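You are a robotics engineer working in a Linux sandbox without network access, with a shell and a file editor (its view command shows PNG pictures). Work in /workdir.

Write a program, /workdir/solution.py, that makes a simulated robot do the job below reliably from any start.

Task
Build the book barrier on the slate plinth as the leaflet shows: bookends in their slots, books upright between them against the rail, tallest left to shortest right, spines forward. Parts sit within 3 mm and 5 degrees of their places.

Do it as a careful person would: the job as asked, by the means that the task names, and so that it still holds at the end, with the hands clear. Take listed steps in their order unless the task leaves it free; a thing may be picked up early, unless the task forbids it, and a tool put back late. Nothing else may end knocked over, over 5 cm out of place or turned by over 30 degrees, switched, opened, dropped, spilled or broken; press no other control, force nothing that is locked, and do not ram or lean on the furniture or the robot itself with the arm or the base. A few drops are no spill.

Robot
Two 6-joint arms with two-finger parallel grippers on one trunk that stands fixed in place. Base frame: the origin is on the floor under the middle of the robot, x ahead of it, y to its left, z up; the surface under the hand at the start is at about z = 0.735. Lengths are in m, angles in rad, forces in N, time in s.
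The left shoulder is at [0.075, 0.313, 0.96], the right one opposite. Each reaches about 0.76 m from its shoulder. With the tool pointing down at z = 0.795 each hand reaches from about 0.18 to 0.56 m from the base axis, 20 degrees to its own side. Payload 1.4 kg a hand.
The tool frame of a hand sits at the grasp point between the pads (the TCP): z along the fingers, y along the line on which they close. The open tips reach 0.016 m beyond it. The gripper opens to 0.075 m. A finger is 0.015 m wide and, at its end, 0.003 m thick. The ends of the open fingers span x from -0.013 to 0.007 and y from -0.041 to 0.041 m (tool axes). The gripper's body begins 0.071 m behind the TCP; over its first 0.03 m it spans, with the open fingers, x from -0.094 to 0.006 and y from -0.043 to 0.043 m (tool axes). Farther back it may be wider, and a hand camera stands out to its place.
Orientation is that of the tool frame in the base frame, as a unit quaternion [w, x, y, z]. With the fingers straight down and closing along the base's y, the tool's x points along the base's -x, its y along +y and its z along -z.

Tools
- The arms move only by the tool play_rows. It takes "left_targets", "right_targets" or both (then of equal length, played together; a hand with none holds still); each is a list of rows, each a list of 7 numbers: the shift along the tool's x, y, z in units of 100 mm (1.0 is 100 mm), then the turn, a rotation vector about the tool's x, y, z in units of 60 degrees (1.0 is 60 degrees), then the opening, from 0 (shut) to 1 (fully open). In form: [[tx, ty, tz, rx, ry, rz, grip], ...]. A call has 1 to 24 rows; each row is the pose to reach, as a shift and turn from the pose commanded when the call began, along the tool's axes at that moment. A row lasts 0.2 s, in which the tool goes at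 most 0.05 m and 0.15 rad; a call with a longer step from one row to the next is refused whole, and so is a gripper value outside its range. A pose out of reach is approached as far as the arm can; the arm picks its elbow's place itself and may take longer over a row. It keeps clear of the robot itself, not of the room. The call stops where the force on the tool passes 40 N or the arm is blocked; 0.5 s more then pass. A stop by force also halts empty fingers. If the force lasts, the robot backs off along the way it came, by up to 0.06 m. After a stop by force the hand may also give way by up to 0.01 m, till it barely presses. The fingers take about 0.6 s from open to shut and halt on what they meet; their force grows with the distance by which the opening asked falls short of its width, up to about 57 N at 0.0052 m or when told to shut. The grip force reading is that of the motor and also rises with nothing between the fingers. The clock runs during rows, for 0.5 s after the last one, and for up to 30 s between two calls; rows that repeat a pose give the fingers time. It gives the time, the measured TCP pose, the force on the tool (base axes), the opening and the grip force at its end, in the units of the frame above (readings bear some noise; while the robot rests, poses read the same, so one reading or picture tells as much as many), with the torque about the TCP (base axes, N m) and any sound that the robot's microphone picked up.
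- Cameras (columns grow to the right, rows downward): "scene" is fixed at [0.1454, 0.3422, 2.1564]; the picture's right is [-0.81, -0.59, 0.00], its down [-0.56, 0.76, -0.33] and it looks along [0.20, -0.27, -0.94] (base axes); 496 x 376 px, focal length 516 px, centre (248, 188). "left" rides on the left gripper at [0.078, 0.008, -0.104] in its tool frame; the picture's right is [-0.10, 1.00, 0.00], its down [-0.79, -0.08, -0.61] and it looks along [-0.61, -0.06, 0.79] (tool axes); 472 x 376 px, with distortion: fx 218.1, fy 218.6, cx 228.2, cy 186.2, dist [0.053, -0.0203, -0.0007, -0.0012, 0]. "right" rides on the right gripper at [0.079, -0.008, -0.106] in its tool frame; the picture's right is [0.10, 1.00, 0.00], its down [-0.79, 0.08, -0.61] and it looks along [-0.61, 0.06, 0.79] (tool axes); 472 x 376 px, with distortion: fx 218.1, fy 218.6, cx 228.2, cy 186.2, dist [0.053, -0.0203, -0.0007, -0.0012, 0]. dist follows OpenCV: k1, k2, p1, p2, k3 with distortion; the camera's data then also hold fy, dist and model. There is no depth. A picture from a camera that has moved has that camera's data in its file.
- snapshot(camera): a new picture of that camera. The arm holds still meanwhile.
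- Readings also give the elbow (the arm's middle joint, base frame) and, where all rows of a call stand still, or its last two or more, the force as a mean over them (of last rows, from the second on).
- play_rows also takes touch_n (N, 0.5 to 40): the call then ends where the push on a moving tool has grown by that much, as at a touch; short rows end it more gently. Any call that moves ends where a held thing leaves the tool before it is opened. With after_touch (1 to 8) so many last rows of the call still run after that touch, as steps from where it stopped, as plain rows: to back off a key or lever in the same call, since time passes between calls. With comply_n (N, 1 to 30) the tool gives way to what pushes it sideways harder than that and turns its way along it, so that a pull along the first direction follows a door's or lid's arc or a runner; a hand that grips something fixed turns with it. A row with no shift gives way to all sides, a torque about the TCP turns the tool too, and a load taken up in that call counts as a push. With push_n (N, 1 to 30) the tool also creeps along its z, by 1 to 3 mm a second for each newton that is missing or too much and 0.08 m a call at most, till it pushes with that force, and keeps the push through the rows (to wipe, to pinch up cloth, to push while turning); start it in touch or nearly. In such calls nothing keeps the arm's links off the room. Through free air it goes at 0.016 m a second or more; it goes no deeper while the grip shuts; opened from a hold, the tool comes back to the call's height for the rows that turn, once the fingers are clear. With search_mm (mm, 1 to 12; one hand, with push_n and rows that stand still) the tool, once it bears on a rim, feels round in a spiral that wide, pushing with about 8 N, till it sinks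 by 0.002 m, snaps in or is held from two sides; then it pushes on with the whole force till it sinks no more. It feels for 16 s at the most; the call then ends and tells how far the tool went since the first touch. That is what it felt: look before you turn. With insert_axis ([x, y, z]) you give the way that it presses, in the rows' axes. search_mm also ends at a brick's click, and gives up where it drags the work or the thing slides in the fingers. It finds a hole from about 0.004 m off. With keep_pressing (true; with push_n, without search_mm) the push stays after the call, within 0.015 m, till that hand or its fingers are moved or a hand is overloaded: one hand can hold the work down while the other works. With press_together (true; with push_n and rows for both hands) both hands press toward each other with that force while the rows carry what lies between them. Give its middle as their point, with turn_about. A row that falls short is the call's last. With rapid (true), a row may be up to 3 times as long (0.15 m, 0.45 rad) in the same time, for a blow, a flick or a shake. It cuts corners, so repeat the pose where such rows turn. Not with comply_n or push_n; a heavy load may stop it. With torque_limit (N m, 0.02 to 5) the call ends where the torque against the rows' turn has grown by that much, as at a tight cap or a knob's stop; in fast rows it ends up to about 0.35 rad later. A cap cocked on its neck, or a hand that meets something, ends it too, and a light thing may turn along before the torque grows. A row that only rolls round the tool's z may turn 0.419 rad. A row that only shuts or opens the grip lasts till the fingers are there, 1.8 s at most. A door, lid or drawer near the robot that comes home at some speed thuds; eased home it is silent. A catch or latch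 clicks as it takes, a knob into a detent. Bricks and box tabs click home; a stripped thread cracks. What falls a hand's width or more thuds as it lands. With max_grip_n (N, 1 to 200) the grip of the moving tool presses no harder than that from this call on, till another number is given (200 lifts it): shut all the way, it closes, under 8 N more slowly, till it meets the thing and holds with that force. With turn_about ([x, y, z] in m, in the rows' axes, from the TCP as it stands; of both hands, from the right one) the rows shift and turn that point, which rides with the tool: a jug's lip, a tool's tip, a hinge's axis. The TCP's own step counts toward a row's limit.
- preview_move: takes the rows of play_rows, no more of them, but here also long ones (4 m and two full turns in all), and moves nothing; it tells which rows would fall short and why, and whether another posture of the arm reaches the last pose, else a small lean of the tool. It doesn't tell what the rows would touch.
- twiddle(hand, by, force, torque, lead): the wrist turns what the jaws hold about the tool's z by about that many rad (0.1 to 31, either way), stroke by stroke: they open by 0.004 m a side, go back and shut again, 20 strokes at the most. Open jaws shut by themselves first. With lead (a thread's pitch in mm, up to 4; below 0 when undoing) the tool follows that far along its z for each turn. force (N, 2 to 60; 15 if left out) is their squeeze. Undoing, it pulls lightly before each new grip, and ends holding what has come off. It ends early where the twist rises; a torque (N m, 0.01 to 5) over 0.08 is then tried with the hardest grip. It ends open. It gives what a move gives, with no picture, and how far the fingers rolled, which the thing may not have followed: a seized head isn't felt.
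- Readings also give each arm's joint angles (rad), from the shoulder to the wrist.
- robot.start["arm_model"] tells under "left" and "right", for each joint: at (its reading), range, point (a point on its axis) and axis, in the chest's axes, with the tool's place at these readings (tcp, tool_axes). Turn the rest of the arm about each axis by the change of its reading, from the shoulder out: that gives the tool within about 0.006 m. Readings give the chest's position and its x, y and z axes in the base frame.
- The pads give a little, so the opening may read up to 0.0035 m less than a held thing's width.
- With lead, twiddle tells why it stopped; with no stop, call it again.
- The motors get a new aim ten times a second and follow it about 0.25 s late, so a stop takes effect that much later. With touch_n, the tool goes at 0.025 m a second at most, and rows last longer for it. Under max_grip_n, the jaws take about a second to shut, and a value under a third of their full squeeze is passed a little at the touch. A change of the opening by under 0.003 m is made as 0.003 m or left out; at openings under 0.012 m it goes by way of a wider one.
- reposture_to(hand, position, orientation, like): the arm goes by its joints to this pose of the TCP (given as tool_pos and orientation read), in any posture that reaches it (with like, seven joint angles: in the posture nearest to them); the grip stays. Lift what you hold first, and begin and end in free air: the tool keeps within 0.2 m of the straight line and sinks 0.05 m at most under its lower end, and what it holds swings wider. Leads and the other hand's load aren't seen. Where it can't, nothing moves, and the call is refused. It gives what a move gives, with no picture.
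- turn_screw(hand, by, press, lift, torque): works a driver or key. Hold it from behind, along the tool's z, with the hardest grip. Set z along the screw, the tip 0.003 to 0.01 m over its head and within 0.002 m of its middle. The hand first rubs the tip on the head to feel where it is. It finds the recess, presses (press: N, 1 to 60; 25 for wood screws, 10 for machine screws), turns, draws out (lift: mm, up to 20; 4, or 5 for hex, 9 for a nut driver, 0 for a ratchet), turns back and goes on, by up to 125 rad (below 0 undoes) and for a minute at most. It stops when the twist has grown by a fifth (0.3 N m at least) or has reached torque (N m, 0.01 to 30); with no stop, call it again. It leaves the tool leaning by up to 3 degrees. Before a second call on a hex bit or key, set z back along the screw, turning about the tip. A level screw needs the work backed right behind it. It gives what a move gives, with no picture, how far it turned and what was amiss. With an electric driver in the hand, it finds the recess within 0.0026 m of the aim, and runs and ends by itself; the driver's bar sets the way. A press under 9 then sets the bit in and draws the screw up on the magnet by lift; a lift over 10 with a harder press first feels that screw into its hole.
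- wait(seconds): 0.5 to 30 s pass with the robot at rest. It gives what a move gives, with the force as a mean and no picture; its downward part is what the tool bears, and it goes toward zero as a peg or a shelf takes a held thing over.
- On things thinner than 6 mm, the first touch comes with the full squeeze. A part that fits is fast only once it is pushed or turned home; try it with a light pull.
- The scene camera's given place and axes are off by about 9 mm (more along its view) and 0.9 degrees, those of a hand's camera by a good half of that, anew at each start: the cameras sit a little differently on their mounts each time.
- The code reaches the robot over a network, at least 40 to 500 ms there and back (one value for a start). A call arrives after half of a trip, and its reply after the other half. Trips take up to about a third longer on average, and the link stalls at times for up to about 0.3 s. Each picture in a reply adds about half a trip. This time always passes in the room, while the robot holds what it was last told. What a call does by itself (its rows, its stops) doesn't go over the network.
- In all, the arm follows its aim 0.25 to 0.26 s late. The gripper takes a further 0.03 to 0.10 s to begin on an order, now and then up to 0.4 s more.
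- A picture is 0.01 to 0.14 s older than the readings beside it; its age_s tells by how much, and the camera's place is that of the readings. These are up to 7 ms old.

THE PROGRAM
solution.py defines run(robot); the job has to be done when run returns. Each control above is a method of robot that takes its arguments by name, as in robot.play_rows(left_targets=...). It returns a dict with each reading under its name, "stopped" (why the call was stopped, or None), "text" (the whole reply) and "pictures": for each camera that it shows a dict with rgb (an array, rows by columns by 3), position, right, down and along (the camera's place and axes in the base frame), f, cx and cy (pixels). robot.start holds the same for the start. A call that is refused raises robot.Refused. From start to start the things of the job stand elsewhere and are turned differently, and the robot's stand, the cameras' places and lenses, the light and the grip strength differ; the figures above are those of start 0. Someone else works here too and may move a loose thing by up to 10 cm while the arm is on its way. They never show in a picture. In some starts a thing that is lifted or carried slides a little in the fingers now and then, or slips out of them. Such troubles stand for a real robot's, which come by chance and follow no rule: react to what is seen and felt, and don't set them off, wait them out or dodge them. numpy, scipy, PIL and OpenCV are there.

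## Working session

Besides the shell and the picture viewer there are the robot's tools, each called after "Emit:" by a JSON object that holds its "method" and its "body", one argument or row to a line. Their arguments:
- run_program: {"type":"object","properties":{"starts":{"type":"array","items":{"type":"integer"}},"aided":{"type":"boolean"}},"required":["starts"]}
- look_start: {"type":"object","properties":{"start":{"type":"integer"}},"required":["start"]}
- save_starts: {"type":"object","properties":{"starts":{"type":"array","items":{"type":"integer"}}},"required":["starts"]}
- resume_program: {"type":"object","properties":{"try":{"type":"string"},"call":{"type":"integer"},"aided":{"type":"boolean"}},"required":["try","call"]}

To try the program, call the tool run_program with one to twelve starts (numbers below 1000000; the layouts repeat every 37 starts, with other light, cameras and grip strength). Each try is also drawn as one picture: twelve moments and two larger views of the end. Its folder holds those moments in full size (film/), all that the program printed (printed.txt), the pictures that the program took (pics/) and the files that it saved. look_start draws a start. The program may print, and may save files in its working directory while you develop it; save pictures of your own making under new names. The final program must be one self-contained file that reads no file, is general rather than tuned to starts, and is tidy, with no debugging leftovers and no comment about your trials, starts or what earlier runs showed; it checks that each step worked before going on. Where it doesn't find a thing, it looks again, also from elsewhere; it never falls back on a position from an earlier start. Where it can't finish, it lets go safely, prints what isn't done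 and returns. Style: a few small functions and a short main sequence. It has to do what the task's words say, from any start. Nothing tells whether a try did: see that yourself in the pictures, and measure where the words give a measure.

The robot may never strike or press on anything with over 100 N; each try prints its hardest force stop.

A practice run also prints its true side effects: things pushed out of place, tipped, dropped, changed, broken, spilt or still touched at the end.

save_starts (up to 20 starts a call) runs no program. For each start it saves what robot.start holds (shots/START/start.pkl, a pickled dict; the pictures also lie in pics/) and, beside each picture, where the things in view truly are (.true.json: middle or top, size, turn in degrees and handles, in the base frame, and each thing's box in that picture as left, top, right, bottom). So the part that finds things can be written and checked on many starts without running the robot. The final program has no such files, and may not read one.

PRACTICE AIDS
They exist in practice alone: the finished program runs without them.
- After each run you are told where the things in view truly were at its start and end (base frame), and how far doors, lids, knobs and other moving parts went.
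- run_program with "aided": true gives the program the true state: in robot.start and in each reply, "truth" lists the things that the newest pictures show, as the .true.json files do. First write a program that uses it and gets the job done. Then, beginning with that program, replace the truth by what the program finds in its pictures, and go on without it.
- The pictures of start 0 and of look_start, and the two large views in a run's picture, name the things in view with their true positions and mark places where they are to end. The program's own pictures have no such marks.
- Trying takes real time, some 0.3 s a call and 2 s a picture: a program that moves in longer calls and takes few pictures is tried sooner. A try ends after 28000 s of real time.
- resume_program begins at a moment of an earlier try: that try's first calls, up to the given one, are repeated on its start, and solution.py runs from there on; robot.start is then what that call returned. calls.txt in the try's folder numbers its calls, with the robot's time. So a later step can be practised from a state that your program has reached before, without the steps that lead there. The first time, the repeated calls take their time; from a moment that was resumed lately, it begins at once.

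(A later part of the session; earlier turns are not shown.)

Emit:
{"method": "run_program", "body": {
  "starts": [22,3],
  "aided": true
}}

```text
start 22: the program ran to its end; ended at 745 s after 525 calls; force stops 0; side effects: none; picture: runs/023_start22/film.png
truly, at the start (base frame, m): granite bookend middle [0.65, 0.334, 0.826], turned -90.0 degrees; granite bookend middle [0.65, -0.206, 0.826], turned -90.0 degrees; black pocket book middle [0.487, -0.199, 0.837], turned -90.0 degrees; white pocket book middle [0.487, 0.388, 0.833], turned -90.0 degrees; green pocket book middle [0.487, -0.321, 0.829], turned -90.0 degrees; yellow pocket book middle [0.487, 0.266, 0.825], turned -90.0 degrees; blue pocket book middle [0.475, 0.449, 0.821], turned -90.0 degrees; pink pocket book middle [0.475, -0.26, 0.817], turned -90.0 degrees; brown pocket book middle [0.475, 0.327, 0.813], turned -90.0 degrees; orange pocket book middle [0.475, -0.138, 0.809], turned -90.0 degrees; brown shipping box back bottom flap middle [0.411, -0.241, 0.612], turned to 0.0 degrees (shut 90.0, open 0.0)
truly, at the end (base frame, m): granite bookend middle [0.475, 0.183, 0.837], turned -90.0 degrees; granite bookend middle [0.475, -0.055, 0.837], turned -90.0 degrees; black pocket book middle [0.478, 0.157, 0.861], turned -90.0 degrees; white pocket book middle [0.478, 0.128, 0.857], turned -90.0 degrees; green pocket book middle [0.478, 0.101, 0.853], turned -90.0 degrees; yellow pocket book middle [0.478, 0.074, 0.849], turned -90.0 degrees; blue pocket book middle [0.478, 0.047, 0.845], turned -90.0 degrees; pink pocket book middle [0.478, 0.02, 0.841], turned -90.0 degrees; brown pocket book middle [0.478, -0.005, 0.837], turned -90.0 degrees; orange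 pocket book middle [0.478, -0.032, 0.833], turned -90.0 degrees
truly, parts that move: brown shipping box back bottom flap turns from 90 (shut) to 0 (open) degrees: 0 at the start, 0 to 0 on the way, 0 at the end; brown shipping box left bottom flap turns from 90 (shut) to 0 (open) degrees: 0 at the start, 0 to 0 on the way, 0 at the end; brown shipping box front bottom flap turns from 90 (shut) to 0 (open) degrees: 0 at the start, 0 to 0 on the way, 0 at the end
Starting over with the left bookend: stopped in row 3 (left hand): the held thing left the tool; the commanded pose is now the measured one.
Starting over with the pink: stopped in row 5 (right hand): the held thing left the tool; the commanded pose is now the measured one.
Starting over with the right bookend: stopped in row 5 (right hand): the held thing left the tool; the commanded pose is now the measured one.
Not seen in place: green.

start 3: the program ran to its end; ended at 783 s after 458 calls; force stops 0; side effects: none; picture: runs/023_start3/film.png
truly, at the start (base frame, m): granite bookend middle [0.6, 0.334, 0.826], turned -90.0 degrees; granite bookend middle [0.6, -0.206, 0.826], turned -90.0 degrees; black pocket book middle [0.437, -0.199, 0.837], turned -90.0 degrees; white pocket book middle [0.437, 0.388, 0.833], turned -90.0 degrees; green pocket book middle [0.437, -0.321, 0.829], turned -90.0 degrees; yellow pocket book middle [0.437, 0.266, 0.825], turned -90.0 degrees; blue pocket book middle [0.425, 0.449, 0.821], turned -90.0 degrees; pink pocket book middle [0.425, -0.26, 0.817], turned -90.0 degrees; brown pocket book middle [0.425, 0.327, 0.813], turned -90.0 degrees; orange pocket book middle [0.425, -0.138, 0.809], turned -90.0 degrees
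truly, at the end (base frame, m): granite bookend middle [0.425, 0.184, 0.837], turned -90.0 degrees; granite bookend middle [0.425, -0.056, 0.837], turned -90.0 degrees; black pocket book middle [0.429, 0.159, 0.861], turned -90.0 degrees; white pocket book middle [0.429, 0.13, 0.857], turned -90.0 degrees; green pocket book middle [0.429, 0.102, 0.853], turned -90.0 degrees; yellow pocket book middle [0.428, 0.075, 0.849], turned -90.0 degrees; blue pocket book middle [0.428, 0.047, 0.845], turned -90.0 degrees; pink pocket book middle [0.428, 0.021, 0.841], turned -90.0 degrees; brown pocket book middle [0.428, -0.005, 0.837], turned -90.0 degrees; orange pocket book middle [0.428, -0.033, 0.833], turned -90.0 degrees; slate plinth middle [0.431, 0.064, 0.77], turned -90.0 degrees
truly, parts that move: brown shipping box left bottom flap turns from 90 (shut) to 0 (open) degrees: 0 at the start, 0 to 0 on the way, 0 at the end; brown shipping box front bottom flap turns from 90 (shut) to 0 (open) degrees: 0 at the start, 0 to 0 on the way, 0 at the end
The barrier stands; all parts are in place.
```

```bash
cd /workdir; wc -l dev/core.py dev/task.py dev/dbg.py; cat dev/build.sh; ls runs | tail -5; grep -E '>>|!!|== done|== review|SLID|PRINT|search|   off' runs/023_start22/notes.txt | cut -c1-200 | head -200
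```

```text
  666 dev/core.py
  413 dev/task.py
  174 dev/dbg.py
 1253 total
#!/bin/bash
# build.sh final | debug
cd /workdir
cat dev/core.py dev/task.py > dev/final.py
if [ "$1" = final ]; then cp dev/final.py solution.py; else
{ cat dev/final.py; echo; cat dev/dbg.py; cat <<'EOT'
_run=run
def run(robot):
    hooks(); _run(Logged(robot))
EOT
} > solution.py; fi
python -m py_compile solution.py && wc -l solution.py
021_start0
022_start22
022_start3
023_start22
023_start3
>> install left bookend
>> survey
      search plinth [(0.57, 0.469, 0.058), (0.54, 0.463, 0.121), (0.4, 0.472, -0.019)]
      search yellow [(0.52, 0.481, 0.27), (0.47, 0.484, 0.291), (0.19, 0.523, 0.273)]
      search orange [(0.41, 0.475, -0.132), (0.37, 0.471, -0.15), (0.13, 0.502, -0.132)]
      search blue [(0.46, 0.469, 0.452), (0.2, 0.49, 0.485), (0.15, 0.426, 0.401)]
      search green [(0.45, 0.491, -0.321), (0.43, 0.494, -0.336), (0.4, 0.487, -0.303)]
      search pink [(0.55, 0.475, -0.257), (0.5, 0.477, -0.269), (0.3, 0.459, -0.256)]
      search brown [(0.5, 0.467, 0.332), (0.35, 0.469, 0.349), (0.14, 0.388, 0.398)]
      search black [(0.3, 0.487, -0.197), (0.19, 0.604, -0.211), (0.15, 0.646, -0.247)]
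      search white [(0.47, 0.478, 0.391), (0.33, 0.746, 0.315), (0.21, 0.733, 0.281)]
      search left bookend [(0.33, 0.67, 0.367), (0.28, 0.695, 0.387), (0.27, 0.716, 0.413)]
      search right bookend [(0.41, 0.654, -0.2), (0.29, 0.635, -0.18), (0.18, 0.79, 0.06)]
>> inspect brown
>> inspect pink
>> inspect black
>> inspect left bookend
>> survey
      search left bookend [(0.35, 0.647, 0.339), (0.23, 0.687, 0.377), (0.22, 0.707, 0.4)]
>> inspect left bookend
>> grip_end left bookend
>> pick_up left bookend
>> insert left bookend
>> bring left bookend
!! bring stopped in row 3 (left hand): the held thing left the tool; the commanded pose is now the measured one
!! insert stopped in row 3 (left hand): the held thing left the tool; the commanded pose is now the measured one
PRINT Starting over with the left bookend: stopped in row 3 (left hand): the held thing left the tool; the commanded pose is now the measured one.
>> put_back left bookend
>> let_go left bookend
>> inspect left bookend
>> grip_end left bookend
>> pick_up left bookend
>> insert left bookend
>> bring left bookend
      off left bookend [131.2  36.3  65.3  -4.7   2.6   0. ]
      off left bookend [-11.2  16.7  66.6  -8.    5.    0.3]
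      off left bookend [-7.1 13.7 41.6 -8.3  3.7  0.1]
      off left bookend [-14.   -0.7  12.2  -7.    5.    0. ]
      off left bookend [-1.7 -0.3  1.2 -0.1  0.5 -0.1]
      off left bookend [-1.2 -0.8  0.6  0.3  0.4 -0.1]
== done left bookend [-1.2 -0.8  0.6  0.3  0.4 -0.1] cpu 53 wall 192
>> install black
>> inspect black
>> grip_book black
>> pick_up black
>> bring black
      off black [-24.7 -19.2  52.7   0.6   0.    0. ]
      off black [-25.5 -21.1  28.6   0.2  -0.   -0.1]
>> set_down black
      off black [-26.1  -0.2   0.1  -0.2   0.1  -0.1]
>> let_go black
      off black [-26.5  -1.2  -0.    0.    0.   -0.5]
>> push_home black
      off black [-17.2  -1.6   0.    0.    0.   -0.2]
      off black [-8.3 -0.5  0.   0.   0.  -0.2]
      off black [ 0.9 -1.   0.   0.   0.  -0.3]
      off black [ 2.9 -0.2  0.   0.   0.   1.9]
      off black [ 0.9 -0.9  0.   0.   0.   1.7]
== done black [ 0.9 -0.9  0.   0.   0.   1.7] cpu 64 wall 252
>> install white
>> inspect white
>> grip_book white
>> pick_up white
>> bring white
      off white [-31.2 -26.4 215.   -0.1  -0.6  -0.5]
      off white [-30.5 -23.6  26.3  -0.1   0.1  -0.1]
>> set_down white
      off white [-29.2  -0.4   0.3  -0.   -0.   -0.1]
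>> let_go white
      off white [-29.5  -0.6   0.    0.    0.   -0.4]
>> push_home white
      off white [-18.4  -1.1   0.    0.    0.    0.1]
      off white [-7.8 -2.5  0.   0.   0.  -0.1]
      off white [-0.8 -2.3  0.   0.   0.  -0.3]
      off white [ 3.4 -0.5  0.   0.   0.   0.8]
      off white [ 0.8 -0.4  0.   0.   0.   0.6]
== done white [ 0.8 -0.4  0.   0.   0.   0.6] cpu 75 wall 309
>> install green
>> inspect green
>> grip_book green
>> pick_up green
>> bring green
      off green [-27.  -19.7  55.9   0.4  -0.1   0.2]
      off green [-27.1 -21.6  29.8   0.3  -0.3  -0. ]
>> set_down green
      off green [-26.4  -0.6   0.3  -0.    0.   -0.2]
>> let_go green
      off green [-26.4  -1.6   0.    0.    0.   -1. ]
>> push_home green
      off green [-18.1  -0.7   0.    0.    0.   -1. ]
      off green [-7.  -0.1  0.   0.   0.  -0.5]
      off green [ 0.8 -1.2  0.   0.   0.  -1. ]
      off green [ 2.8 -0.5  0.   0.   0.   1.2]
      off green [ 0.4 -0.6  0.   0.   0.   1.2]
== done green [ 0.4 -0.6  0.   0.   0.   1.2] cpu 86 wall 368
>> install yellow
>> inspect yellow
>> grip_book yellow
>> pick_up yellow
>> bring yellow
      off yellow [-30.6 -24.4 212.9  -0.1  -0.1  -0.6]
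      off yellow [-28.1 -24.5  27.9  -0.   -0.2  -0.5]
>> set_down yellow
      off yellow [-29.1  -1.6  -0.4  -0.2  -0.   -0.5]
      off yellow [-28.7  -1.4  -0.2  -0.4   0.1  -0.4]
      off yellow [-28.9  -1.3  -0.1  -0.1   0.2  -0.1]
      off yellow [-28.9  -0.9   0.   -0.    0.2   0. ]
>> let_go yellow
      off yellow [-28.9  -1.    0.    0.    0.   -0.2]
>> push_home yellow
      off yellow [-18.8  -0.1   0.    0.    0.    0.3]
      off yellow [-8.9 -0.   0.   0.   0.   0.5]
      off yellow [-1.3 -0.7  0.   0.   0.  -0.2]
      off yellow [2.8 0.1 0.  0.  0.  0.4]
      off yellow [0.2 0.1 0.  0.  0.  0.3]
== done yellow [0.2 0.1 0.  0.  0.  0.3] cpu 100 wall 454
>> install blue
>> inspect blue
>> grip_book blue
>> pick_up blue
>> bring blue
      imprint 0.95 SLID [-5.1 -0.  -2.4 -0.   2.5 -0. ]
      off blue [-32.3 -24.9 210.8  -0.    2.5  -0.4]
      imprint 0.95 SLID [-0.6 -0.  -0.3 -0.  -0.3 -0. ]
      off blue [-29.5 -22.4  40.2  -0.6  -0.    0.3]
      off blue [-30.2 -22.8  28.9  -0.7  -0.1   0.2]
>> set_down blue
      off blue [-30.5  -0.5  -0.9  -0.2  -0.1  -0.3]
>> let_go blue
      off blue [-30.2  -0.5   0.    0.    0.   -0.4]
>> push_home blue
      off blue [-17.1  -0.7   0.    0.    0.    0.1]
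      off blue [-9.4 -0.8  0.   0.   0.   0.6]
      off blue [-0.2 -0.3  0.   0.   0.   1.4]
      off blue [ 3.7 -1.1  0.   0.   0.  -0.2]
      off blue [ 0.7 -1.   0.   0.   0.  -0.2]
== done blue [ 0.7 -1.   0.   0.   0.  -0.2] cpu 112 wall 516
>> install pink
>> inspect pink
>> grip_book pink
>> pick_up pink
>> bring pink
!! bring stopped in row 5 (right hand): the held thing left the tool; the commanded pose is now the measured one
PRINT Starting over with the pink: stopped in row 5 (right hand): the held thing left the tool; the commanded pose is now the measured one.
>> put_back pink
>> let_go pink
>> inspect pink
>> grip_book pink
>> pick_up pink
>> bring pink
      off pink [-31.9 -23.3  30.7  -0.1   0.4   0.7]
      off pink [-29.1 -21.5  28.4   0.2  -0.2   0.1]
>> set_down pink
      off pink [-29.    1.2   0.4   0.1   0.1   0.2]
      off pink [-28.2   0.3   0.3   0.   -0.   -0.1]
>> let_go pink
      off pink [-29.1   0.3   0.    0.    0.   -0.2]
>> push_home pink
      off pink [-19.3  -0.7   0.    0.    0.    0.2]
      off pink [-10.2  -0.3   0.    0.    0.    0.1]
      off pink [-1.7 -0.7  0.   0.   0.  -0.8]
      off pink [2.7 0.  0.  0.  0.  1.3]
      off pink [0.6 0.  0.  0.  0.  1.3]
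== done pink [0.6 0.  0.  0.  0.  1.3] cpu 128 wall 602
>> install brown
>> inspect brown
>> grip_book brown
>> pick_up brown
>> bring brown
      imprint 0.96 SLID [-5.  -0.  -2.   0.   2.3 -0. ]
      off brown [-33.1 -26.4 210.4  -0.4   2.8  -0.2]
      imprint 0.95 SLID [-1.1 -0.   0.3 -0.  -0.6  0. ]
      off brown [-28.4 -22.5  27.   -0.6  -0.6   0.1]
>> set_down brown
      imprint 0.96 SLID [ 0.7 -0.   0.4 -0.  -0.2  0. ]
      off brown [-27.6  -3.2  -0.1  -0.   -0.9   0.1]
      imprint 0.97 SLID [ 0.2 -0.   0.   0.   0.3  0. ]
      off brown [-27.4   0.1   0.1  -0.2  -0.5   0.1]
>> let_go brown
      off brown [-28.1   0.3   0.    0.    0.   -0.2]
>> push_home brown
      off brown [-18.3  -0.7   0.    0.    0.    0.2]
      off brown [-8.4 -0.7  0.   0.   0.   0.9]
      off brown [-0.6 -1.   0.   0.   0.   0.8]
      off brown [ 4.6 -0.2  0.   0.   0.   1.1]
      off brown [0.7 0.2 0.  0.  0.  0.9]
== done brown [0.7 0.2 0.  0.  0.  0.9] cpu 141 wall 675
>> install orange
>> inspect orange
>> grip_book orange
>> pick_up orange
>> bring orange
      imprint 0.96 SLID [-7.7 -0.  -3.9 -0.   4.5  0. ]
      off orange [-35.8 -22.6  23.9   0.2   4.2   0.2]
      off orange [-35.8 -23.   25.7   0.    4.3   0.3]
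      off orange [-29.2 -22.8  23.6   0.    0.2   0.1]
>> set_down orange
      off orange [-27.8   0.6  -0.2  -0.1   0.2   0.3]
>> let_go orange
      off orange [-28.4   0.7   0.    0.    0.    0.3]
```

```bash
cd /workdir; cat dev/core.py
```

```text
"""Builds the book barrier: the left bookend, the books from the tallest to the shortest, the right bookend.

The hand cameras match models of the parts to their pictures, which also corrects the arms' readings.
Books are stood on the plinth sticking out and then pushed to the rail; bookends go in corner first.
"""
from contextlib import suppress

import cv2
import numpy as np
from scipy.ndimage import gaussian_filter1d
from scipy.optimize import minimize
from scipy.spatial import ConvexHull
from scipy.spatial.transform import Rotation

MM, DEG = 0.001, np.pi / 180
UP, ROUND = (0, 0, 1), ((0, 1), (1, 3), (3, 2), (2, 0))
inv, norm = np.linalg.inv, np.linalg.norm

# The kit. Sizes are in m, colours are shares of the table's white.
BOARD_Z = 0.744
PLINTH_TOP, RAIL_X, SLOT_X, SLOT_Y, SLOT_DEPTH = 0.024, 0.0555, -0.0048, 0.1194, 0.013
BOOK_DEPTH, END_THICKNESS, END_HEIGHT = 0.112, 0.018, 0.165
SLOPE = (-0.045, 0, 0.03), (0.009, 0, END_HEIGHT)  # a bookend's sloping front
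COVER, SPINE, SUNK = 0.002, 0.004, 0.003
BOOKS = {  # thickness, height, colour
    "black": (0.030, 0.186, (0.34, 0.33, 0.33)),
    "white": (0.026, 0.178, (1.10, 1.07, 1.03)),
    "green": (0.028, 0.170, (0.35, 0.53, 0.37)),
    "yellow": (0.024, 0.162, (1.00, 0.86, 0.30)),
    "blue": (0.027, 0.154, (0.40, 0.50, 0.70)),
    "pink": (0.024, 0.146, (0.98, 0.67, 0.74)),
    "brown": (0.026, 0.138, (0.68, 0.48, 0.36)),
    "orange": (0.025, 0.130, (1.05, 0.51, 0.31)),
}
PAGES, GRANITE = (0.97, 0.90, 0.78), (0.78, 0.71, 0.57)
SLATE, WOOD = (0.36, 0.36, 0.375), (0.48, 0.34, 0.19)

# The outline of the open left gripper as its camera sees it: both ends of each line, in mm, tool axes.
FINGER_LINES = MM * np.array([
    (6, 41, 11.3, 6, 45.4, -13), (6, 47.5, -17.4, 6, 60.5, -48.4), (2, 62.7, -68.3, -35, 63, -68.1),
    (-10.2, 37.6, 10.2, -22.9, 37.9, -3.3), (-28.4, 38.3, -9.6, -46, 39.5, -29.1),
    (6, -41, 11.3, 6, -45.4, -13), (6, -47.6, -17.5, 6, -61.6, -50.9), (2, -62.5, -61.2, -35, -62.2, -61.3),
    (-10.2, -37.6, 10.2, -22.9, -37.9, -3.3), (-28.4, -38.3, -9.6, -50.2, -39.8, -33.8),
    (6, 5.5, -62.9, 6, 26.5, -62.9), (-1.3, -18, -69.6, -1.3, 1.4, -69.6)]).reshape(-1, 2, 3)
FINGER = MM * np.array([(x, y, z) for z, far, thick in ((16, -7, 3), (-52, -67, 25), (-68, -78, 25))
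                        for x in (6, far) for y in (0, thick)])
OPEN = 0.075
STIFFNESS = np.array([80, 80, 80, 80, 10, 10, 10])  # of the joints, in N m per rad
PLAY = 0.25 * DEG  # how much of a joint's error changes with the posture


class Trouble(Exception):
    """A step did not work."""


# ---------------------------------------------------------------- geometry

def frame(shift=(0, 0, 0), turn=(0, 0, 0)):
    T = np.eye(4)
    T[:3, :3], T[:3, 3] = cv2.Rodrigues(np.array(turn, float))[0], shift
    return T


def coords(T):
    """The shift and the rotation vector of a frame."""
    return np.r_[T[:3, 3], Rotation.from_matrix(T[:3, :3]).as_rotvec()]


def gap(T, other):
    """How far two poses lie apart, a degree counting as a millimetre."""
    return norm(coords(inv(T) @ other) * np.repeat([1, MM / DEG], 3))


def hand(position, pitch, yaw=0):
    """A tool pose: fingers down and closing along y, then pitched forward and turned left by so many degrees."""
    return frame(position, (0, 0, yaw * DEG)) @ frame(turn=(0, np.pi - pitch * DEG, 0))


def carry(T, points):
    return points @ T[:3, :3].T + T[:3, 3]


def twists(T):
    """The twists (v, w) of shifts along and turns about the axes of a frame, one to a column."""
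    return np.block([[T[:3, :3], np.cross(T[:3, 3], T[:3, :3].T).T], [np.zeros((3, 3)), T[:3, :3]]])


def box(xs, ys, zs):
    return np.array([(x, y, z) for x in xs for y in ys for z in zs], float)


def edge(a, b, faces=(UP, UP), facing=(1, 2)):
    """Points along an edge, each with its direction, the normals of the two faces that meet there,
    and the least and the most of these that may face the camera for the edge to show."""
    a, b = np.array(a), np.array(b)
    points = np.linspace(a, b, max(2, int(norm(b - a) / (2 * MM))) + 2)[1:-1]
    return np.c_[points, np.tile(np.r_[(b - a) / norm(b - a), *faces, facing], (len(points), 1))]


def hull_edges(corners):
    hull = ConvexHull(corners)
    normals = hull.equations[:, :3]
    return [edge(*corners[np.intersect1d(hull.simplices[i], hull.simplices[j])], normals[[i, j]])
            for i, near in enumerate(hull.neighbors) for j in near if j > i and normals[i] @ normals[j] < 0.999]


def book_edges(thickness, height):
    """A hardback's edges; on its top, the borders between the cover and the sunken pages show best."""
    x, y, low, back = BOOK_DEPTH / 2, thickness / 2, height - SUNK, (-1, 0, 0)
    inner, spine = y - COVER, SPINE - x
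    edges = [edge((-x, -y, 0), (-x, y, 0), (back, back)), edge((-x, -y, height), (-x, y, height), (back, UP), (1, 1)),
             edge((spine, -inner, height), (spine, inner, height), (back, UP), (2, 2)),
             edge((x - SUNK, -inner, low), (x - SUNK, inner, low))]
    mark = box([-x], (-0.32 * y, 0.32 * y), (0.024 * height, 0.057 * height))  # the publisher's, on the spine
    edges += [edge(mark[i], mark[j], (back, back)) for i, j in ROUND]
    for k in (1, -1):
        out = (0, k, 0)
        edges += [edge((end * x, k * y, 0), (end * x, k * y, height), (out, (end, 0, 0))) for end in (1, -1)]
        edges += [edge((-x, k * y, 0), (x, k * y, 0), (out, out)),
                  edge((-x, k * y, height), (x, k * y, height), (out, UP), (1, 1)),
                  edge((spine, k * inner, height), (x, k * inner, height), (out, UP), (2, 2)),
                  edge((spine, -k * inner, low), (x - SUNK, -k * inner, low), (out, UP), (2, 2))]
    return edges


class Part:
    """A rigid thing made of coloured convex solids, with the edges and surface spots that it is known by."""

    def __init__(self, name, solids, edges, size=None):
        self.name, self.size = name, size
        self.T, self.state = np.eye(4), np.zeros(6)  # its pose, and the filter's correction to it
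        self.holder, self.imprint, self.origin = None, None, None
        self.known, self.sure, self.fixed = False, False, size is None
        self.shown, self.fit, self.match = 0, 0.0, 0.0  # edge points in the last picture, and how well it agreed
        self.edges, self.edge_ids = np.vstack(edges), np.repeat(range(len(edges)), [len(e) for e in edges])
        self.hulls, spots, rng = [], [], np.random.default_rng(0)
        for corners, colour in solids:
            hull = ConvexHull(corners)
            self.hulls.append(np.unique(hull.equations.round(7), axis=0))
            for (a, b, c), normal in zip(corners[hull.simplices], hull.equations[:, :3]):
                paint = PAGES if name in BOOKS and max(normal[0], normal[2]) > 0.5 else colour
                area = norm(np.cross(b - a, c - a)) * (0.35 if paint is PAGES else 1)
                if abs(normal[1]) > 0.5:  # sides lie in shade and are often hidden
                    paint, area = np.multiply(paint, 0.6), area * (0.03 if name in BOOKS else 0.5)
                spots += [np.r_[w @ [a, b, c], normal * area, paint] for w in rng.dirichlet((1, 1, 1), 16)]
        self.spots = rng.permutation([spot for spot in spots if spot[3] < 1e-9 and spot[5] > -1e-9])

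    def pose(self):
        return (self.holder.tool() if self.holder else np.eye(4)) @ self.T @ frame(*np.split(self.state, 2))

    def hides(self, eye, points):
        back = inv(self.pose())
        eye = carry(back, eye)
        rays = carry(back, points) - eye
        reach, hidden = 1 - 3 * MM / norm(rays, axis=1), np.zeros(len(points), bool)
        for planes in self.hulls:
            rate = rays @ planes[:, :3].T + 1e-12
            meet = -(planes[:, :3] @ eye + planes[:, 3] + 0.2 * MM) / rate
            hidden |= np.where(rate < 0, meet, 0).max(1).clip(0) < np.minimum(np.where(rate > 0, meet, 9).min(1), reach)
        return hidden


def make_kit():
    slab = box((-0.066, 0.066), (-0.146, 0.146), (0, PLINTH_TOP))
    rail = box((RAIL_X - 0.0005, 0.066), (-0.1452, 0.1452), (PLINTH_TOP - 0.0005, 0.0517))
    edges = [e for e in hull_edges(slab) + hull_edges(rail) if e[0, 2] > PLINTH_TOP - 0.0001]
    for k in (1, -1):
        rim = box((-0.0455, 0.0455), (-0.0095, 0.0095), [0]) + (SLOT_X, k * SLOT_Y, PLINTH_TOP)
        edges += [edge(rim[i], rim[j]) for i, j in ROUND]
    kit = [Part("plinth", [(slab, SLATE), (rail, WOOD)], edges)]
    for name, (thickness, height, colour) in BOOKS.items():
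        size = (BOOK_DEPTH, thickness, height)
        kit.append(Part(name, [(box((-0.5, 0.5), (-0.5, 0.5), (0, 1)) * size, colour)], book_edges(*size[1:]), size))
    outline = ((-0.045, 0, 0), (0.045, 0, 0), (0.045, 0, END_HEIGHT), *SLOPE)
    wedge = np.array([(x, y * END_THICKNESS, z) for x, _, z in outline for y in (-0.5, 0.5)])
    for name in ("left bookend", "right bookend"):
        kit.append(Part(name, [(wedge, GRANITE)], hull_edges(wedge), (0.09, END_THICKNESS, END_HEIGHT)))
    return {part.name: part for part in kit}


# ---------------------------------------------------------------- the arms

class Arm:
    """One arm. Poses given to it are true ones; it allows for the errors of its joint readings."""

    def __init__(self, robot, side):
        self.robot, self.side, self.sign, self.reply = robot, side, 1 if side == "left" else -1, robot.start
        model, chest = robot.start["arm_model"][side], np.array(robot.start["chest position"])
        self.at, self.axes, self.points = np.array(model["at"]), np.array(model["axis"]), model["point"] + chest
        self.ranges = np.array(model["range"])
        self.home = frame(model["tcp"] + chest, Rotation.from_matrix(np.transpose(model["tool_axes"])).as_rotvec())
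        self.mount = inv(self.read_pose()) @ camera_frame(robot.start["pictures"][side])
        self.state = np.zeros(26)  # joint offsets, joint play, the shoulder's shift and turn, the camera's
        self.opening, self.white, self.seen_at = OPEN, None, self.joints()
        self.aim, self.loads = self.read_pose(), []  # the commanded pose; forces and the tool's points where they act
        self.outline = Part("fingers", [], [edge(a, b, facing=(0, 2)) for a, b in FINGER_LINES * (1, self.sign, 1)])
        self.outline.holder = self

    def read(self, what):
        return np.array(self.reply[f"{self.side}_{what}"])

    def joints(self):
        return self.read("joint angles")

    def read_pose(self):
        return frame(self.read("tool_pos"), Rotation.from_quat(np.roll(self.read("orientation"), -1)).as_rotvec())

    def chain(self, joints):
        """The tool frame at these joint angles, and the twists of the joints."""
        T, columns = np.eye(4), []
        for axis, point, angle in zip(self.axes, self.points, joints - self.at):
            columns.append(np.r_[np.cross(carry(T, point), T[:3, :3] @ axis), T[:3, :3] @ axis])
            T = T @ frame(point) @ frame(turn=axis * angle) @ frame(-point)
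        return T @ self.home, np.transpose(columns)

    def true_chain(self, joints):
        T, J = self.chain(joints + self.state[:7] + self.state[7:14])
        return frame(self.state[14:17], self.state[17:20]) @ T, J

    def error(self, joints):
        """What takes the tool from where it is read to where it is, at these joint readings."""
        return self.true_chain(joints)[0] @ inv(self.chain(joints)[0])

    def tool(self):
        return self.error(self.joints()) @ self.read_pose()

    def solve(self, goal):
        """The joint readings at which the tool truly has this pose, and whether the arm gets there with ease."""
        joints = self.joints()
        for _ in range(30):
            T, J = self.true_chain(joints)
            J = np.vstack([J[:3] + np.cross(J[3:].T, T[:3, 3]).T, 0.3 * J[3:]])
            miss = np.r_[goal[:3, 3] - T[:3, 3], 0.3 * coords(goal @ inv(T))[3:]]
            joints = joints + np.linalg.solve(J.T @ J + 1e-4 * np.eye(7), J.T @ miss).clip(-0.3, 0.3)
            if norm(miss) < MM:
                break
        room = np.minimum(joints - self.ranges[:, 0], self.ranges[:, 1] - joints)[self.axes.any(1)]
        return joints, norm(miss) < MM and room.min() > 0.1 and joints[3] > 0.4

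    def aim_for(self, goal):
        """The pose to command for the tool to come to this true pose, with the soft joints giving way to its loads."""
        joints = self.solve(goal)[0]
        T, J = self.chain(joints)
        torques = sum(J.T @ np.r_[force, np.cross(carry(T, point), force)] for force, point in self.loads)
        return self.chain(joints - torques / STIFFNESS)[0] @ inv(T) @ inv(self.error(joints)) @ goal

    def play(self, aim, opening=None, pace=0.04):
        """Commands a straight move, at most so far in each row."""
        self.opening = self.opening if opening is None else opening
        way = coords(inv(self.aim) @ aim)
        count = int(np.clip(np.ceil(max(norm(way[:3]) / pace, norm(way[3:]) / 0.13)), 1, 23))
        rows = [[*(10 * step[:3]).tolist(), *(step[3:] / (60 * DEG)).tolist(), min(1.0, float(self.opening / OPEN))]
                for step in np.linspace(0 * way, way, count + 1)[1:]]
        self.reply = self.robot.play_rows(**{f"{self.side}_targets": rows + rows[-1:]})
        if self.reply["stopped"]:
            self.aim = self.read_pose()
            raise Trouble(self.reply["stopped"])
        self.aim = self.aim_for(self.tool()) if "out of reach" in self.reply["text"] else aim
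        if gap(self.aim, aim) > 15 * MM:
            raise Trouble(f"the {self.side} arm cannot reach")

    def move(self, goal, opening=None, pace=0.04):
        self.play(self.aim_for(goal), opening, pace)

    def nudge(self, goal):
        """Shifts the command by most of what the tool lacks to this true pose."""
        self.play(self.aim @ frame(*np.split(0.8 * coords(inv(self.tool()) @ goal), 2)))

    def go(self, goal, within=4 * MM, opening=None, pace=0.04):
        """Moves through free air, and on as long as friction in the joints leaves the tool off the goal."""
        self.move(goal, opening, pace)
        for most in (0.04, 0.03, 0.02, 0.012):
            if gap(self.tool(), goal) > most:
                raise Trouble(f"the {self.side} arm is held back")
            if gap(self.tool(), goal) > within:
                self.nudge(goal)

    def set_opening(self, opening):
        self.play(self.aim, opening)

    def solids(self):
        """The hand's solids in the tool frame."""
        half = self.read("grip_width") / 2
        fingers = [(FINGER + (0, half, 0)) * (1, sign, 1) for sign in (1, -1)]
        return fingers + [box((-0.094, 0.006), (-0.044, 0.044), (-0.1, -0.062))]


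# ---------------------------------------------------------------- seeing

def camera_frame(picture):
    axes = np.transpose([picture["right"], picture["down"], picture["along"]])
    return frame(picture["position"], Rotation.from_matrix(axes).as_rotvec())


def colour_match(seen, paint):
    """From 0 to 1: whether these are the paint's colours, in more or less light and gloss."""
< truncated lines 297-387 >
..., axis=1)[:, None] + 1e-9)
        pull = np.einsum("nkd,nd->nk", slopes, normals)
        return pixels, normals, np.c_[pull, np.cross(points, pull)], part.edge_ids[keep]

    def contrast(self, pixels, normals, reach):
        """The strength of edges across each normal, at half-pixel steps from -reach to reach."""
        steps = np.arange(-reach - 1, reach + 1.1, 0.5)[:, None]
        tangents, profile = normals[:, ::-1] * (1, -1), 0
        for side in (-3, -1.5, 0, 1.5, 3):
            at = ((pixels + side * tangents)[:, None] + steps * normals[:, None]).astype(np.float32)
            profile += cv2.remap(self.image, at, None, cv2.INTER_LINEAR, borderMode=cv2.BORDER_REPLICATE) / 5
        return norm(profile[:, 4:] - profile[:, :-4], axis=2)

    def nearest_edges(self, pixels, normals, reach):
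        """How far along each normal the picture's edge lies, and how well it shows."""
        strength = self.contrast(pixels, normals, reach + 0.5)
        before, here, after = strength[:, :-2], strength[:, 1:-1], strength[:, 2:]
        steps = np.arange(-reach, reach + 0.1, 0.5)
        merit = (here > before) * (here >= after) * np.sqrt(here) * np.exp(-0.8 * (steps / reach) ** 2)
        best = np.arange(len(pixels)), merit.argmax(1)
        finer = 0.25 * (before - after)[best] / np.minimum((before - 2 * here + after)[best], -1e-6)
        return steps[best[1]] + finer.clip(-0.25, 0.25), ((here[best] - 0.03) / 0.06).clip(0, 1) * (merit[best] > 0)


class Imprint:
    """The pattern on the front of a part as the hand that has just gripped it sees it; it tells how the part slides."""

    def __init__(self, view, part):
        foot, top = ((-BOOK_DEPTH / 2, 0, 0), (-BOOK_DEPTH / 2, 0, part.size[2])) if part.name in BOOKS else SLOPE
        front = np.linspace(foot, top, 160)[:, None] + np.linspace(-0.3, 0.3, 7)[:, None] * (0, part.size[1], 0)
        self.points = front[view.shows(view.project(carry(part.pose(), front)))]
        self.pattern = view.pattern(carry(part.pose(), self.points)[None])[0]

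    def find(self, view, part):
        """How well the pattern is found again, and the part's new pose in the hand if it has slid."""
        inside = inv(view.arm.tool()) @ part.pose()
        pivot = frame(turn=coords(inside)[3:])

        def poses(slides):
            return np.array([pivot @ frame((x * MM, 0, z * MM), (0, turn * DEG, 0)) @ pivot.T @ inside
                             for x, z, turn in slides])

        def merit(slides):
            T = view.arm.tool() @ poses(slides)
            found = view.pattern(self.points @ T[:, :3, :3].transpose(0, 2, 1) + T[:, None, :3, 3]) @ self.pattern
            return found - np.square(slides) @ (2e-3, 1e-4, 2e-4)

        def refine(slide):
            simplex = slide + np.vstack([np.zeros(3), 0.5 * np.eye(3)])
            return minimize(lambda s: -merit([s])[0], slide, method="Nelder-Mead",
                            options={"initial_simplex": simplex, "xatol": 0.03})

        best = refine(np.zeros(3))
        if best.fun > -0.75:
            grid = box(np.arange(-4, 5, 2), np.arange(-24, 4, 0.8), np.arange(-8, 17, 1))
            merits = np.concatenate([merit(some) for some in np.array_split(grid, 20)])
            best = min([best, *map(refine, grid[np.argsort(-merits)[:4]])], key=lambda result: result.fun)
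        return -best.fun, poses([best.x])[0] if -best.fun > merit([np.zeros(3)])[0] + 0.06 else None


def search(views, part, others):
    """Standing poses in the arms' reach at which the part's colours stand out in the pictures, the best first."""
    def match(poses, spots=part.spots, in_front=()):
        matches, shares = np.transpose([view.likeness(spots, poses, in_front) for view in views], (1, 0, 2))
        return (matches * shares).sum(0) / (shares.sum(0) + 0.2 * len(views) ** 0.5)

    def standing_out(poses, *args):
        beside = [match(poses @ frame((0, k * max(0.04, np.ptp(part.edges[:, 1])), 0)), *args) for k in (1, -1)]
        return match(poses, *args) - 0.8 * np.minimum(*beside)

    step, rng, found = 0.01 if part.size else 0.02, np.random.default_rng(0), []
    grid = box(np.arange(0.33, 0.76, step), np.arange(-0.6, 0.6, step), [BOARD_Z])
    for other in others:
        local = carry(inv(other.pose()), grid)[:, :2]
        free = (np.abs(local) > np.ptp(other.edges[:, :2], axis=0) / 2 + (0.04, 0.008)).any(1)
        if other.name == "plinth" and part.name not in BOOKS:
            free &= (local[:, 1] > 0) == (part.name == "left bookend")
        grid = grid[free]
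    poses = np.tile(np.eye(4), (len(grid), 1, 1))
    poses[:, :3, 3] = grid
    merits = standing_out(poses, part.spots[:48])
    for _ in range(3):
        best = np.r_[grid[merits.argmax()], 0, 0, 0]
        merits[(np.abs(grid - best[:3]) < (6.1 * step, 2.1 * step, 1)).all(1)] = -1
        for size in (1, 0.6, 0.3):
            tries = best + rng.normal(size=(60, 6)) * size * (2 * step, 0.6 * step, 0, 0, 0, 10 * DEG)
            rated = match(np.array([frame(t[:3], t[3:]) for t in tries])) - 0.4 * tries[:, 5] ** 2
            best = tries[np.argsort(-rated)[:4]].mean(0)
        pose = frame(best[:3], best[3:])
        found.append((standing_out(pose[None], part.spots, others)[0], pose))
    return sorted(found, key=lambda result: -result[0])


class World:
    """Where the parts and the arms truly are: one Kalman filter, fed with the edges in the hands' pictures."""

    def __init__(self, robot):
        self.robot, self.parts = robot, make_kit()
        self.plinth = self.parts["plinth"]
        self.arms = {side: Arm(robot, side) for side in ("left", "right")}
        things = [*self.arms.values(), *self.parts.values()]
        self.x, first = np.zeros(sum(len(thing.state) for thing in things)), 0
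        self.P = np.zeros((len(self.x), len(self.x)))
        for thing in things:
            last = first + len(thing.state)
            thing.index, thing.state, first = np.arange(first, last), self.x[first:last], last
        for arm in self.arms.values():
            spread = np.r_[DEG * np.repeat([1, 2.3], [4, 3]), [PLAY] * 7, MM * np.array([7, 7, 4]),
                           DEG * np.array([0.3, 0.6, 0.5]), [5 * MM] * 3, [0.5 * DEG] * 3]
            self.P[arm.index, arm.index] = spread ** 2

    def known(self):
        return [part for part in self.parts.values() if part.known]

    def missing(self):
        return [name for name, part in self.parts.items() if not part.known]

    def put(self, part, T, spread, holder=None):
        """Starts the estimate of a part afresh, in the base frame or in the frame of the hand that holds it."""
        part.T, part.holder, part.known, part.state[:] = T, holder, True, 0
        self.P[part.index], self.P[:, part.index] = 0, 0
        self.doubt(part, spread)

    def doubt(self, part, spread):
        """Notes that a part may have moved by so many mm along and degrees about its axes."""
        self.P[part.index, part.index] += np.square(np.multiply(spread, [MM] * 3 + [DEG] * 3))
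        part.sure = False

    def loosen(self, arm, extra=0.0):
        """Forgets the joints' play as far as the arm has moved since it was last seen."""
        moved, play = np.abs(arm.joints() - arm.seen_at), arm.index[7:14]
        kept = np.exp(-2 * moved.max() - np.minimum(30 * moved, 0.1))
        arm.seen_at = arm.joints()
        self.x[play] *= kept
        self.P[play] *= kept[:, None]
        self.P[:, play] *= kept
        self.P[play, play] += (1 - kept ** 2) * PLAY ** 2 + extra ** 2

    def lever(self, part, view):
        """How each state twists the part against the camera."""
        A = np.zeros((6, len(self.x)))
        for arm, sign in ((view.arm, -1), (part.holder, 1)):
            if arm:
                J = arm.true_chain(arm.joints())[1]
                A[:, arm.index[:20]] += sign * np.c_[J, J, np.eye(6)]
        A[:, view.arm.index[20:]] -= twists(view.T)
        if part.known:
            A[:, part.index] += twists(part.pose())
        return A

    def outlines(self, view, parts):
        """The visible edge points of these parts: pixels, normals, how the states move them, weights,
        how far off they may be, and owners."""
        view.update()
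        others, found = self.known(), []
        for owner, part in enumerate(parts):
            pixels, normals, pull, ids = view.edges(part, others)
            weight = 1 / (1 + np.bincount(ids)[ids] / 12)
            blur = np.hypot(1, 0.5 * MM * norm(pull[:, :3], axis=1) * bool(part.hulls))
            found.append((pixels, normals, pull @ self.lever(part, view), weight, blur, np.full(len(ids), owner)))
        return [np.concatenate(column) for column in zip(*found)]

    def align(self, view, parts):
        """Finds the likeliest overlay of these parts on the picture by a random search within the doubt."""
        pixels, normals, J, weight, _, _ = self.outlines(view, parts)
        if len(pixels) < 8:
            return 0
        sizes, ways = np.linalg.eigh(self.P)
        root, rng = ways * np.sqrt(sizes.clip(0)), np.random.default_rng(0)
        _, gains, ways = np.linalg.svd(J @ root / np.sqrt(len(J)), full_matrices=False)
        if gains[0] < 0.6:
            return 0
        basis = root @ ways[:np.clip((gains > 0.3).sum(), 2, 8)].T
        moves, reach = J @ basis, int(min(3.5 * norm(gains) + 3, 40))
        strength = ((view.contrast(pixels, normals, reach) - 0.025) / 0.1).clip(0, 1) ** 0.7
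        strength = (strength - 0.7 * gaussian_filter1d(strength, 10)) * weight[:, None]
        results = []
        for _ in range(4):
            mean, spread = np.zeros(basis.shape[1]), 1.5 * np.eye(basis.shape[1])
            for _ in range(8):
                blur = np.clip(0.5 * np.sqrt(np.mean(np.sum(moves @ spread * moves, 1))), 1.2, 4)
                tries = rng.multivariate_normal(mean, spread, 500)
                at = (2 * (tries @ moves.T + reach)).round().astype(int).clip(0, 4 * reach)
                merit = gaussian_filter1d(strength, blur)[np.arange(len(J)), at].sum(1) - 0.15 * (tries ** 2).sum(1)
                best = tries[np.argsort(-merit)[:25]]
                mean, spread = best.mean(0), 1.3 * np.cov(best.T)
            results.append((merit.max(), mean))
        self.x += basis @ max(results, key=lambda result: result[0])[1]
        return gains[0]

    def settle(self, view, parts, lead=0.0):
        """Overlays these parts on the picture and rates each. Returns the fit of all, and the states and
        covariance that it implies; the filter itself stays as it was."""
        prior, P, good = self.x.copy(), self.P, np.zeros(1)
        self.x += lead
        if self.align(view, parts) > 4:
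            self.align(view, parts)
        for reach in (3, 2, 1.5):
            pixels, normals, J, weight, blur, owners = self.outlines(view, parts)
            if len(pixels) < 8:
                P, good, owners = self.P, np.zeros(1), np.full(1, -1)
                break
            misses, trust = view.nearest_edges(pixels, normals, reach)
            left, drift = misses, self.x - prior
            for _ in range(3):
                weights = weight * trust / (1 + (left / (0.35 * reach * blur)) ** 2) ** 2 / (0.4 * blur) ** 2
                P = np.linalg.solve(np.eye(len(P)) + self.P @ (J.T * weights) @ J, self.P)
                step = P @ (J.T @ (weights * (misses + J @ drift))) - drift
                left = misses - J @ step
            self.x += step
            good = trust * np.exp(-(left / (0.8 * blur)) ** 2)
        view.update()
        for owner, part in enumerate(parts):
            part.shown = (owners == owner).sum()
            part.fit = good[owners == owner].sum() / max(part.shown, 1)
            if part.known:
                others = [other for other in self.known() if other is not part]
                part.match = view.likeness(part.spots, part.pose()[None], others)[0][0]
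        x, self.x[:] = self.x.copy(), prior
        return good.mean(), x, (P + P.T) / 2

    def fuse(self, view, parts, lead=0.0, least=0.42, likeness=0.0):
        """Takes in what the picture says of these parts, if their edges and colours fit it."""
        fit, x, P = self.settle(view, parts, lead)
        if fits := fit >= least and parts[0].match >= likeness:
            self.x[:], self.P = x, P
        view.update()
        return fits

    def reorient(self, view, part):
        """Takes in a picture in which a known part shows far from where the arm's readings put it."""
        A = inv(twists(part.pose())) @ self.lever(part, view)
        gain = self.P @ A.T @ inv(A @ self.P @ A.T + np.diag(np.repeat([8 * MM, 3 * DEG], 3) ** 2))
        return any(self.fuse(view, [part], gain @ coords(inv(part.pose()) @ pose), 0.55)
                   for _, pose in search([view], part, []))

    def find(self, views, part):
        """Searches the pictures for a part whose place is not known."""
        merit, pose = search(views, part, self.known())[0]
        if merit > 0.15:
            self.put(part, pose, (10, 4, 0, 0, 0, 5) if part.size else (15, 15, 0, 0, 0, 4))
        return part.known

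    def snapshot(self, arm):
        for each in self.arms.values():
            self.loosen(each)
        view = View(arm, self.robot.snapshot(camera=arm.side)["pictures"][arm.side], self.arms.values())
        if arm.read("grip_width") > OPEN - 0.3 * MM:
            self.fuse(view, [arm.outline], least=0.6)
            view.cover(self.arms.values())
        return view

    def follow(self, view, part):
        """Takes in how a held part has slid in the fingers."""
        found, inside = part.imprint.find(view, part)
        if found < 0.4:
            raise Trouble(f"the {part.name} has slipped in the fingers")
        if inside is not None:
            self.put(part, inside, (0.7, 0.3, 0.5, 0.3, 0.5, 0.3), part.holder)

    def look(self, arm, target=None, least=0.42, likeness=0.0):
        """Takes a picture with this hand and brings all that shows well in it, and the target, up to date."""
        view = self.snapshot(arm)
        for part in self.known():
            if part.holder is arm:
                if part.imprint:
                    self.follow(view, part)
                self.fuse(view, [part])
            elif not part.fixed:
                self.P[part.index, part.index] += np.square((0.1 * MM, 0.1 * MM, 0, 0, 0, 0.1 * DEG))
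        landmarks = [part for part in self.known() if part.sure]
        view.placed = bool(landmarks) and self.fuse(view, landmarks)
        for part in sorted(self.known(), key=lambda part: part is not target):
            if part is target:
                part.sure = part.sure or self.fuse(view, [part], 0.0, least, likeness)
            elif view.placed and not (part.sure or part.holder) and len(view.edges(part, self.known())[0]) >= 70:
                part.sure = self.fuse(view, [part], least=0.55, likeness=0.3)
        return view
```

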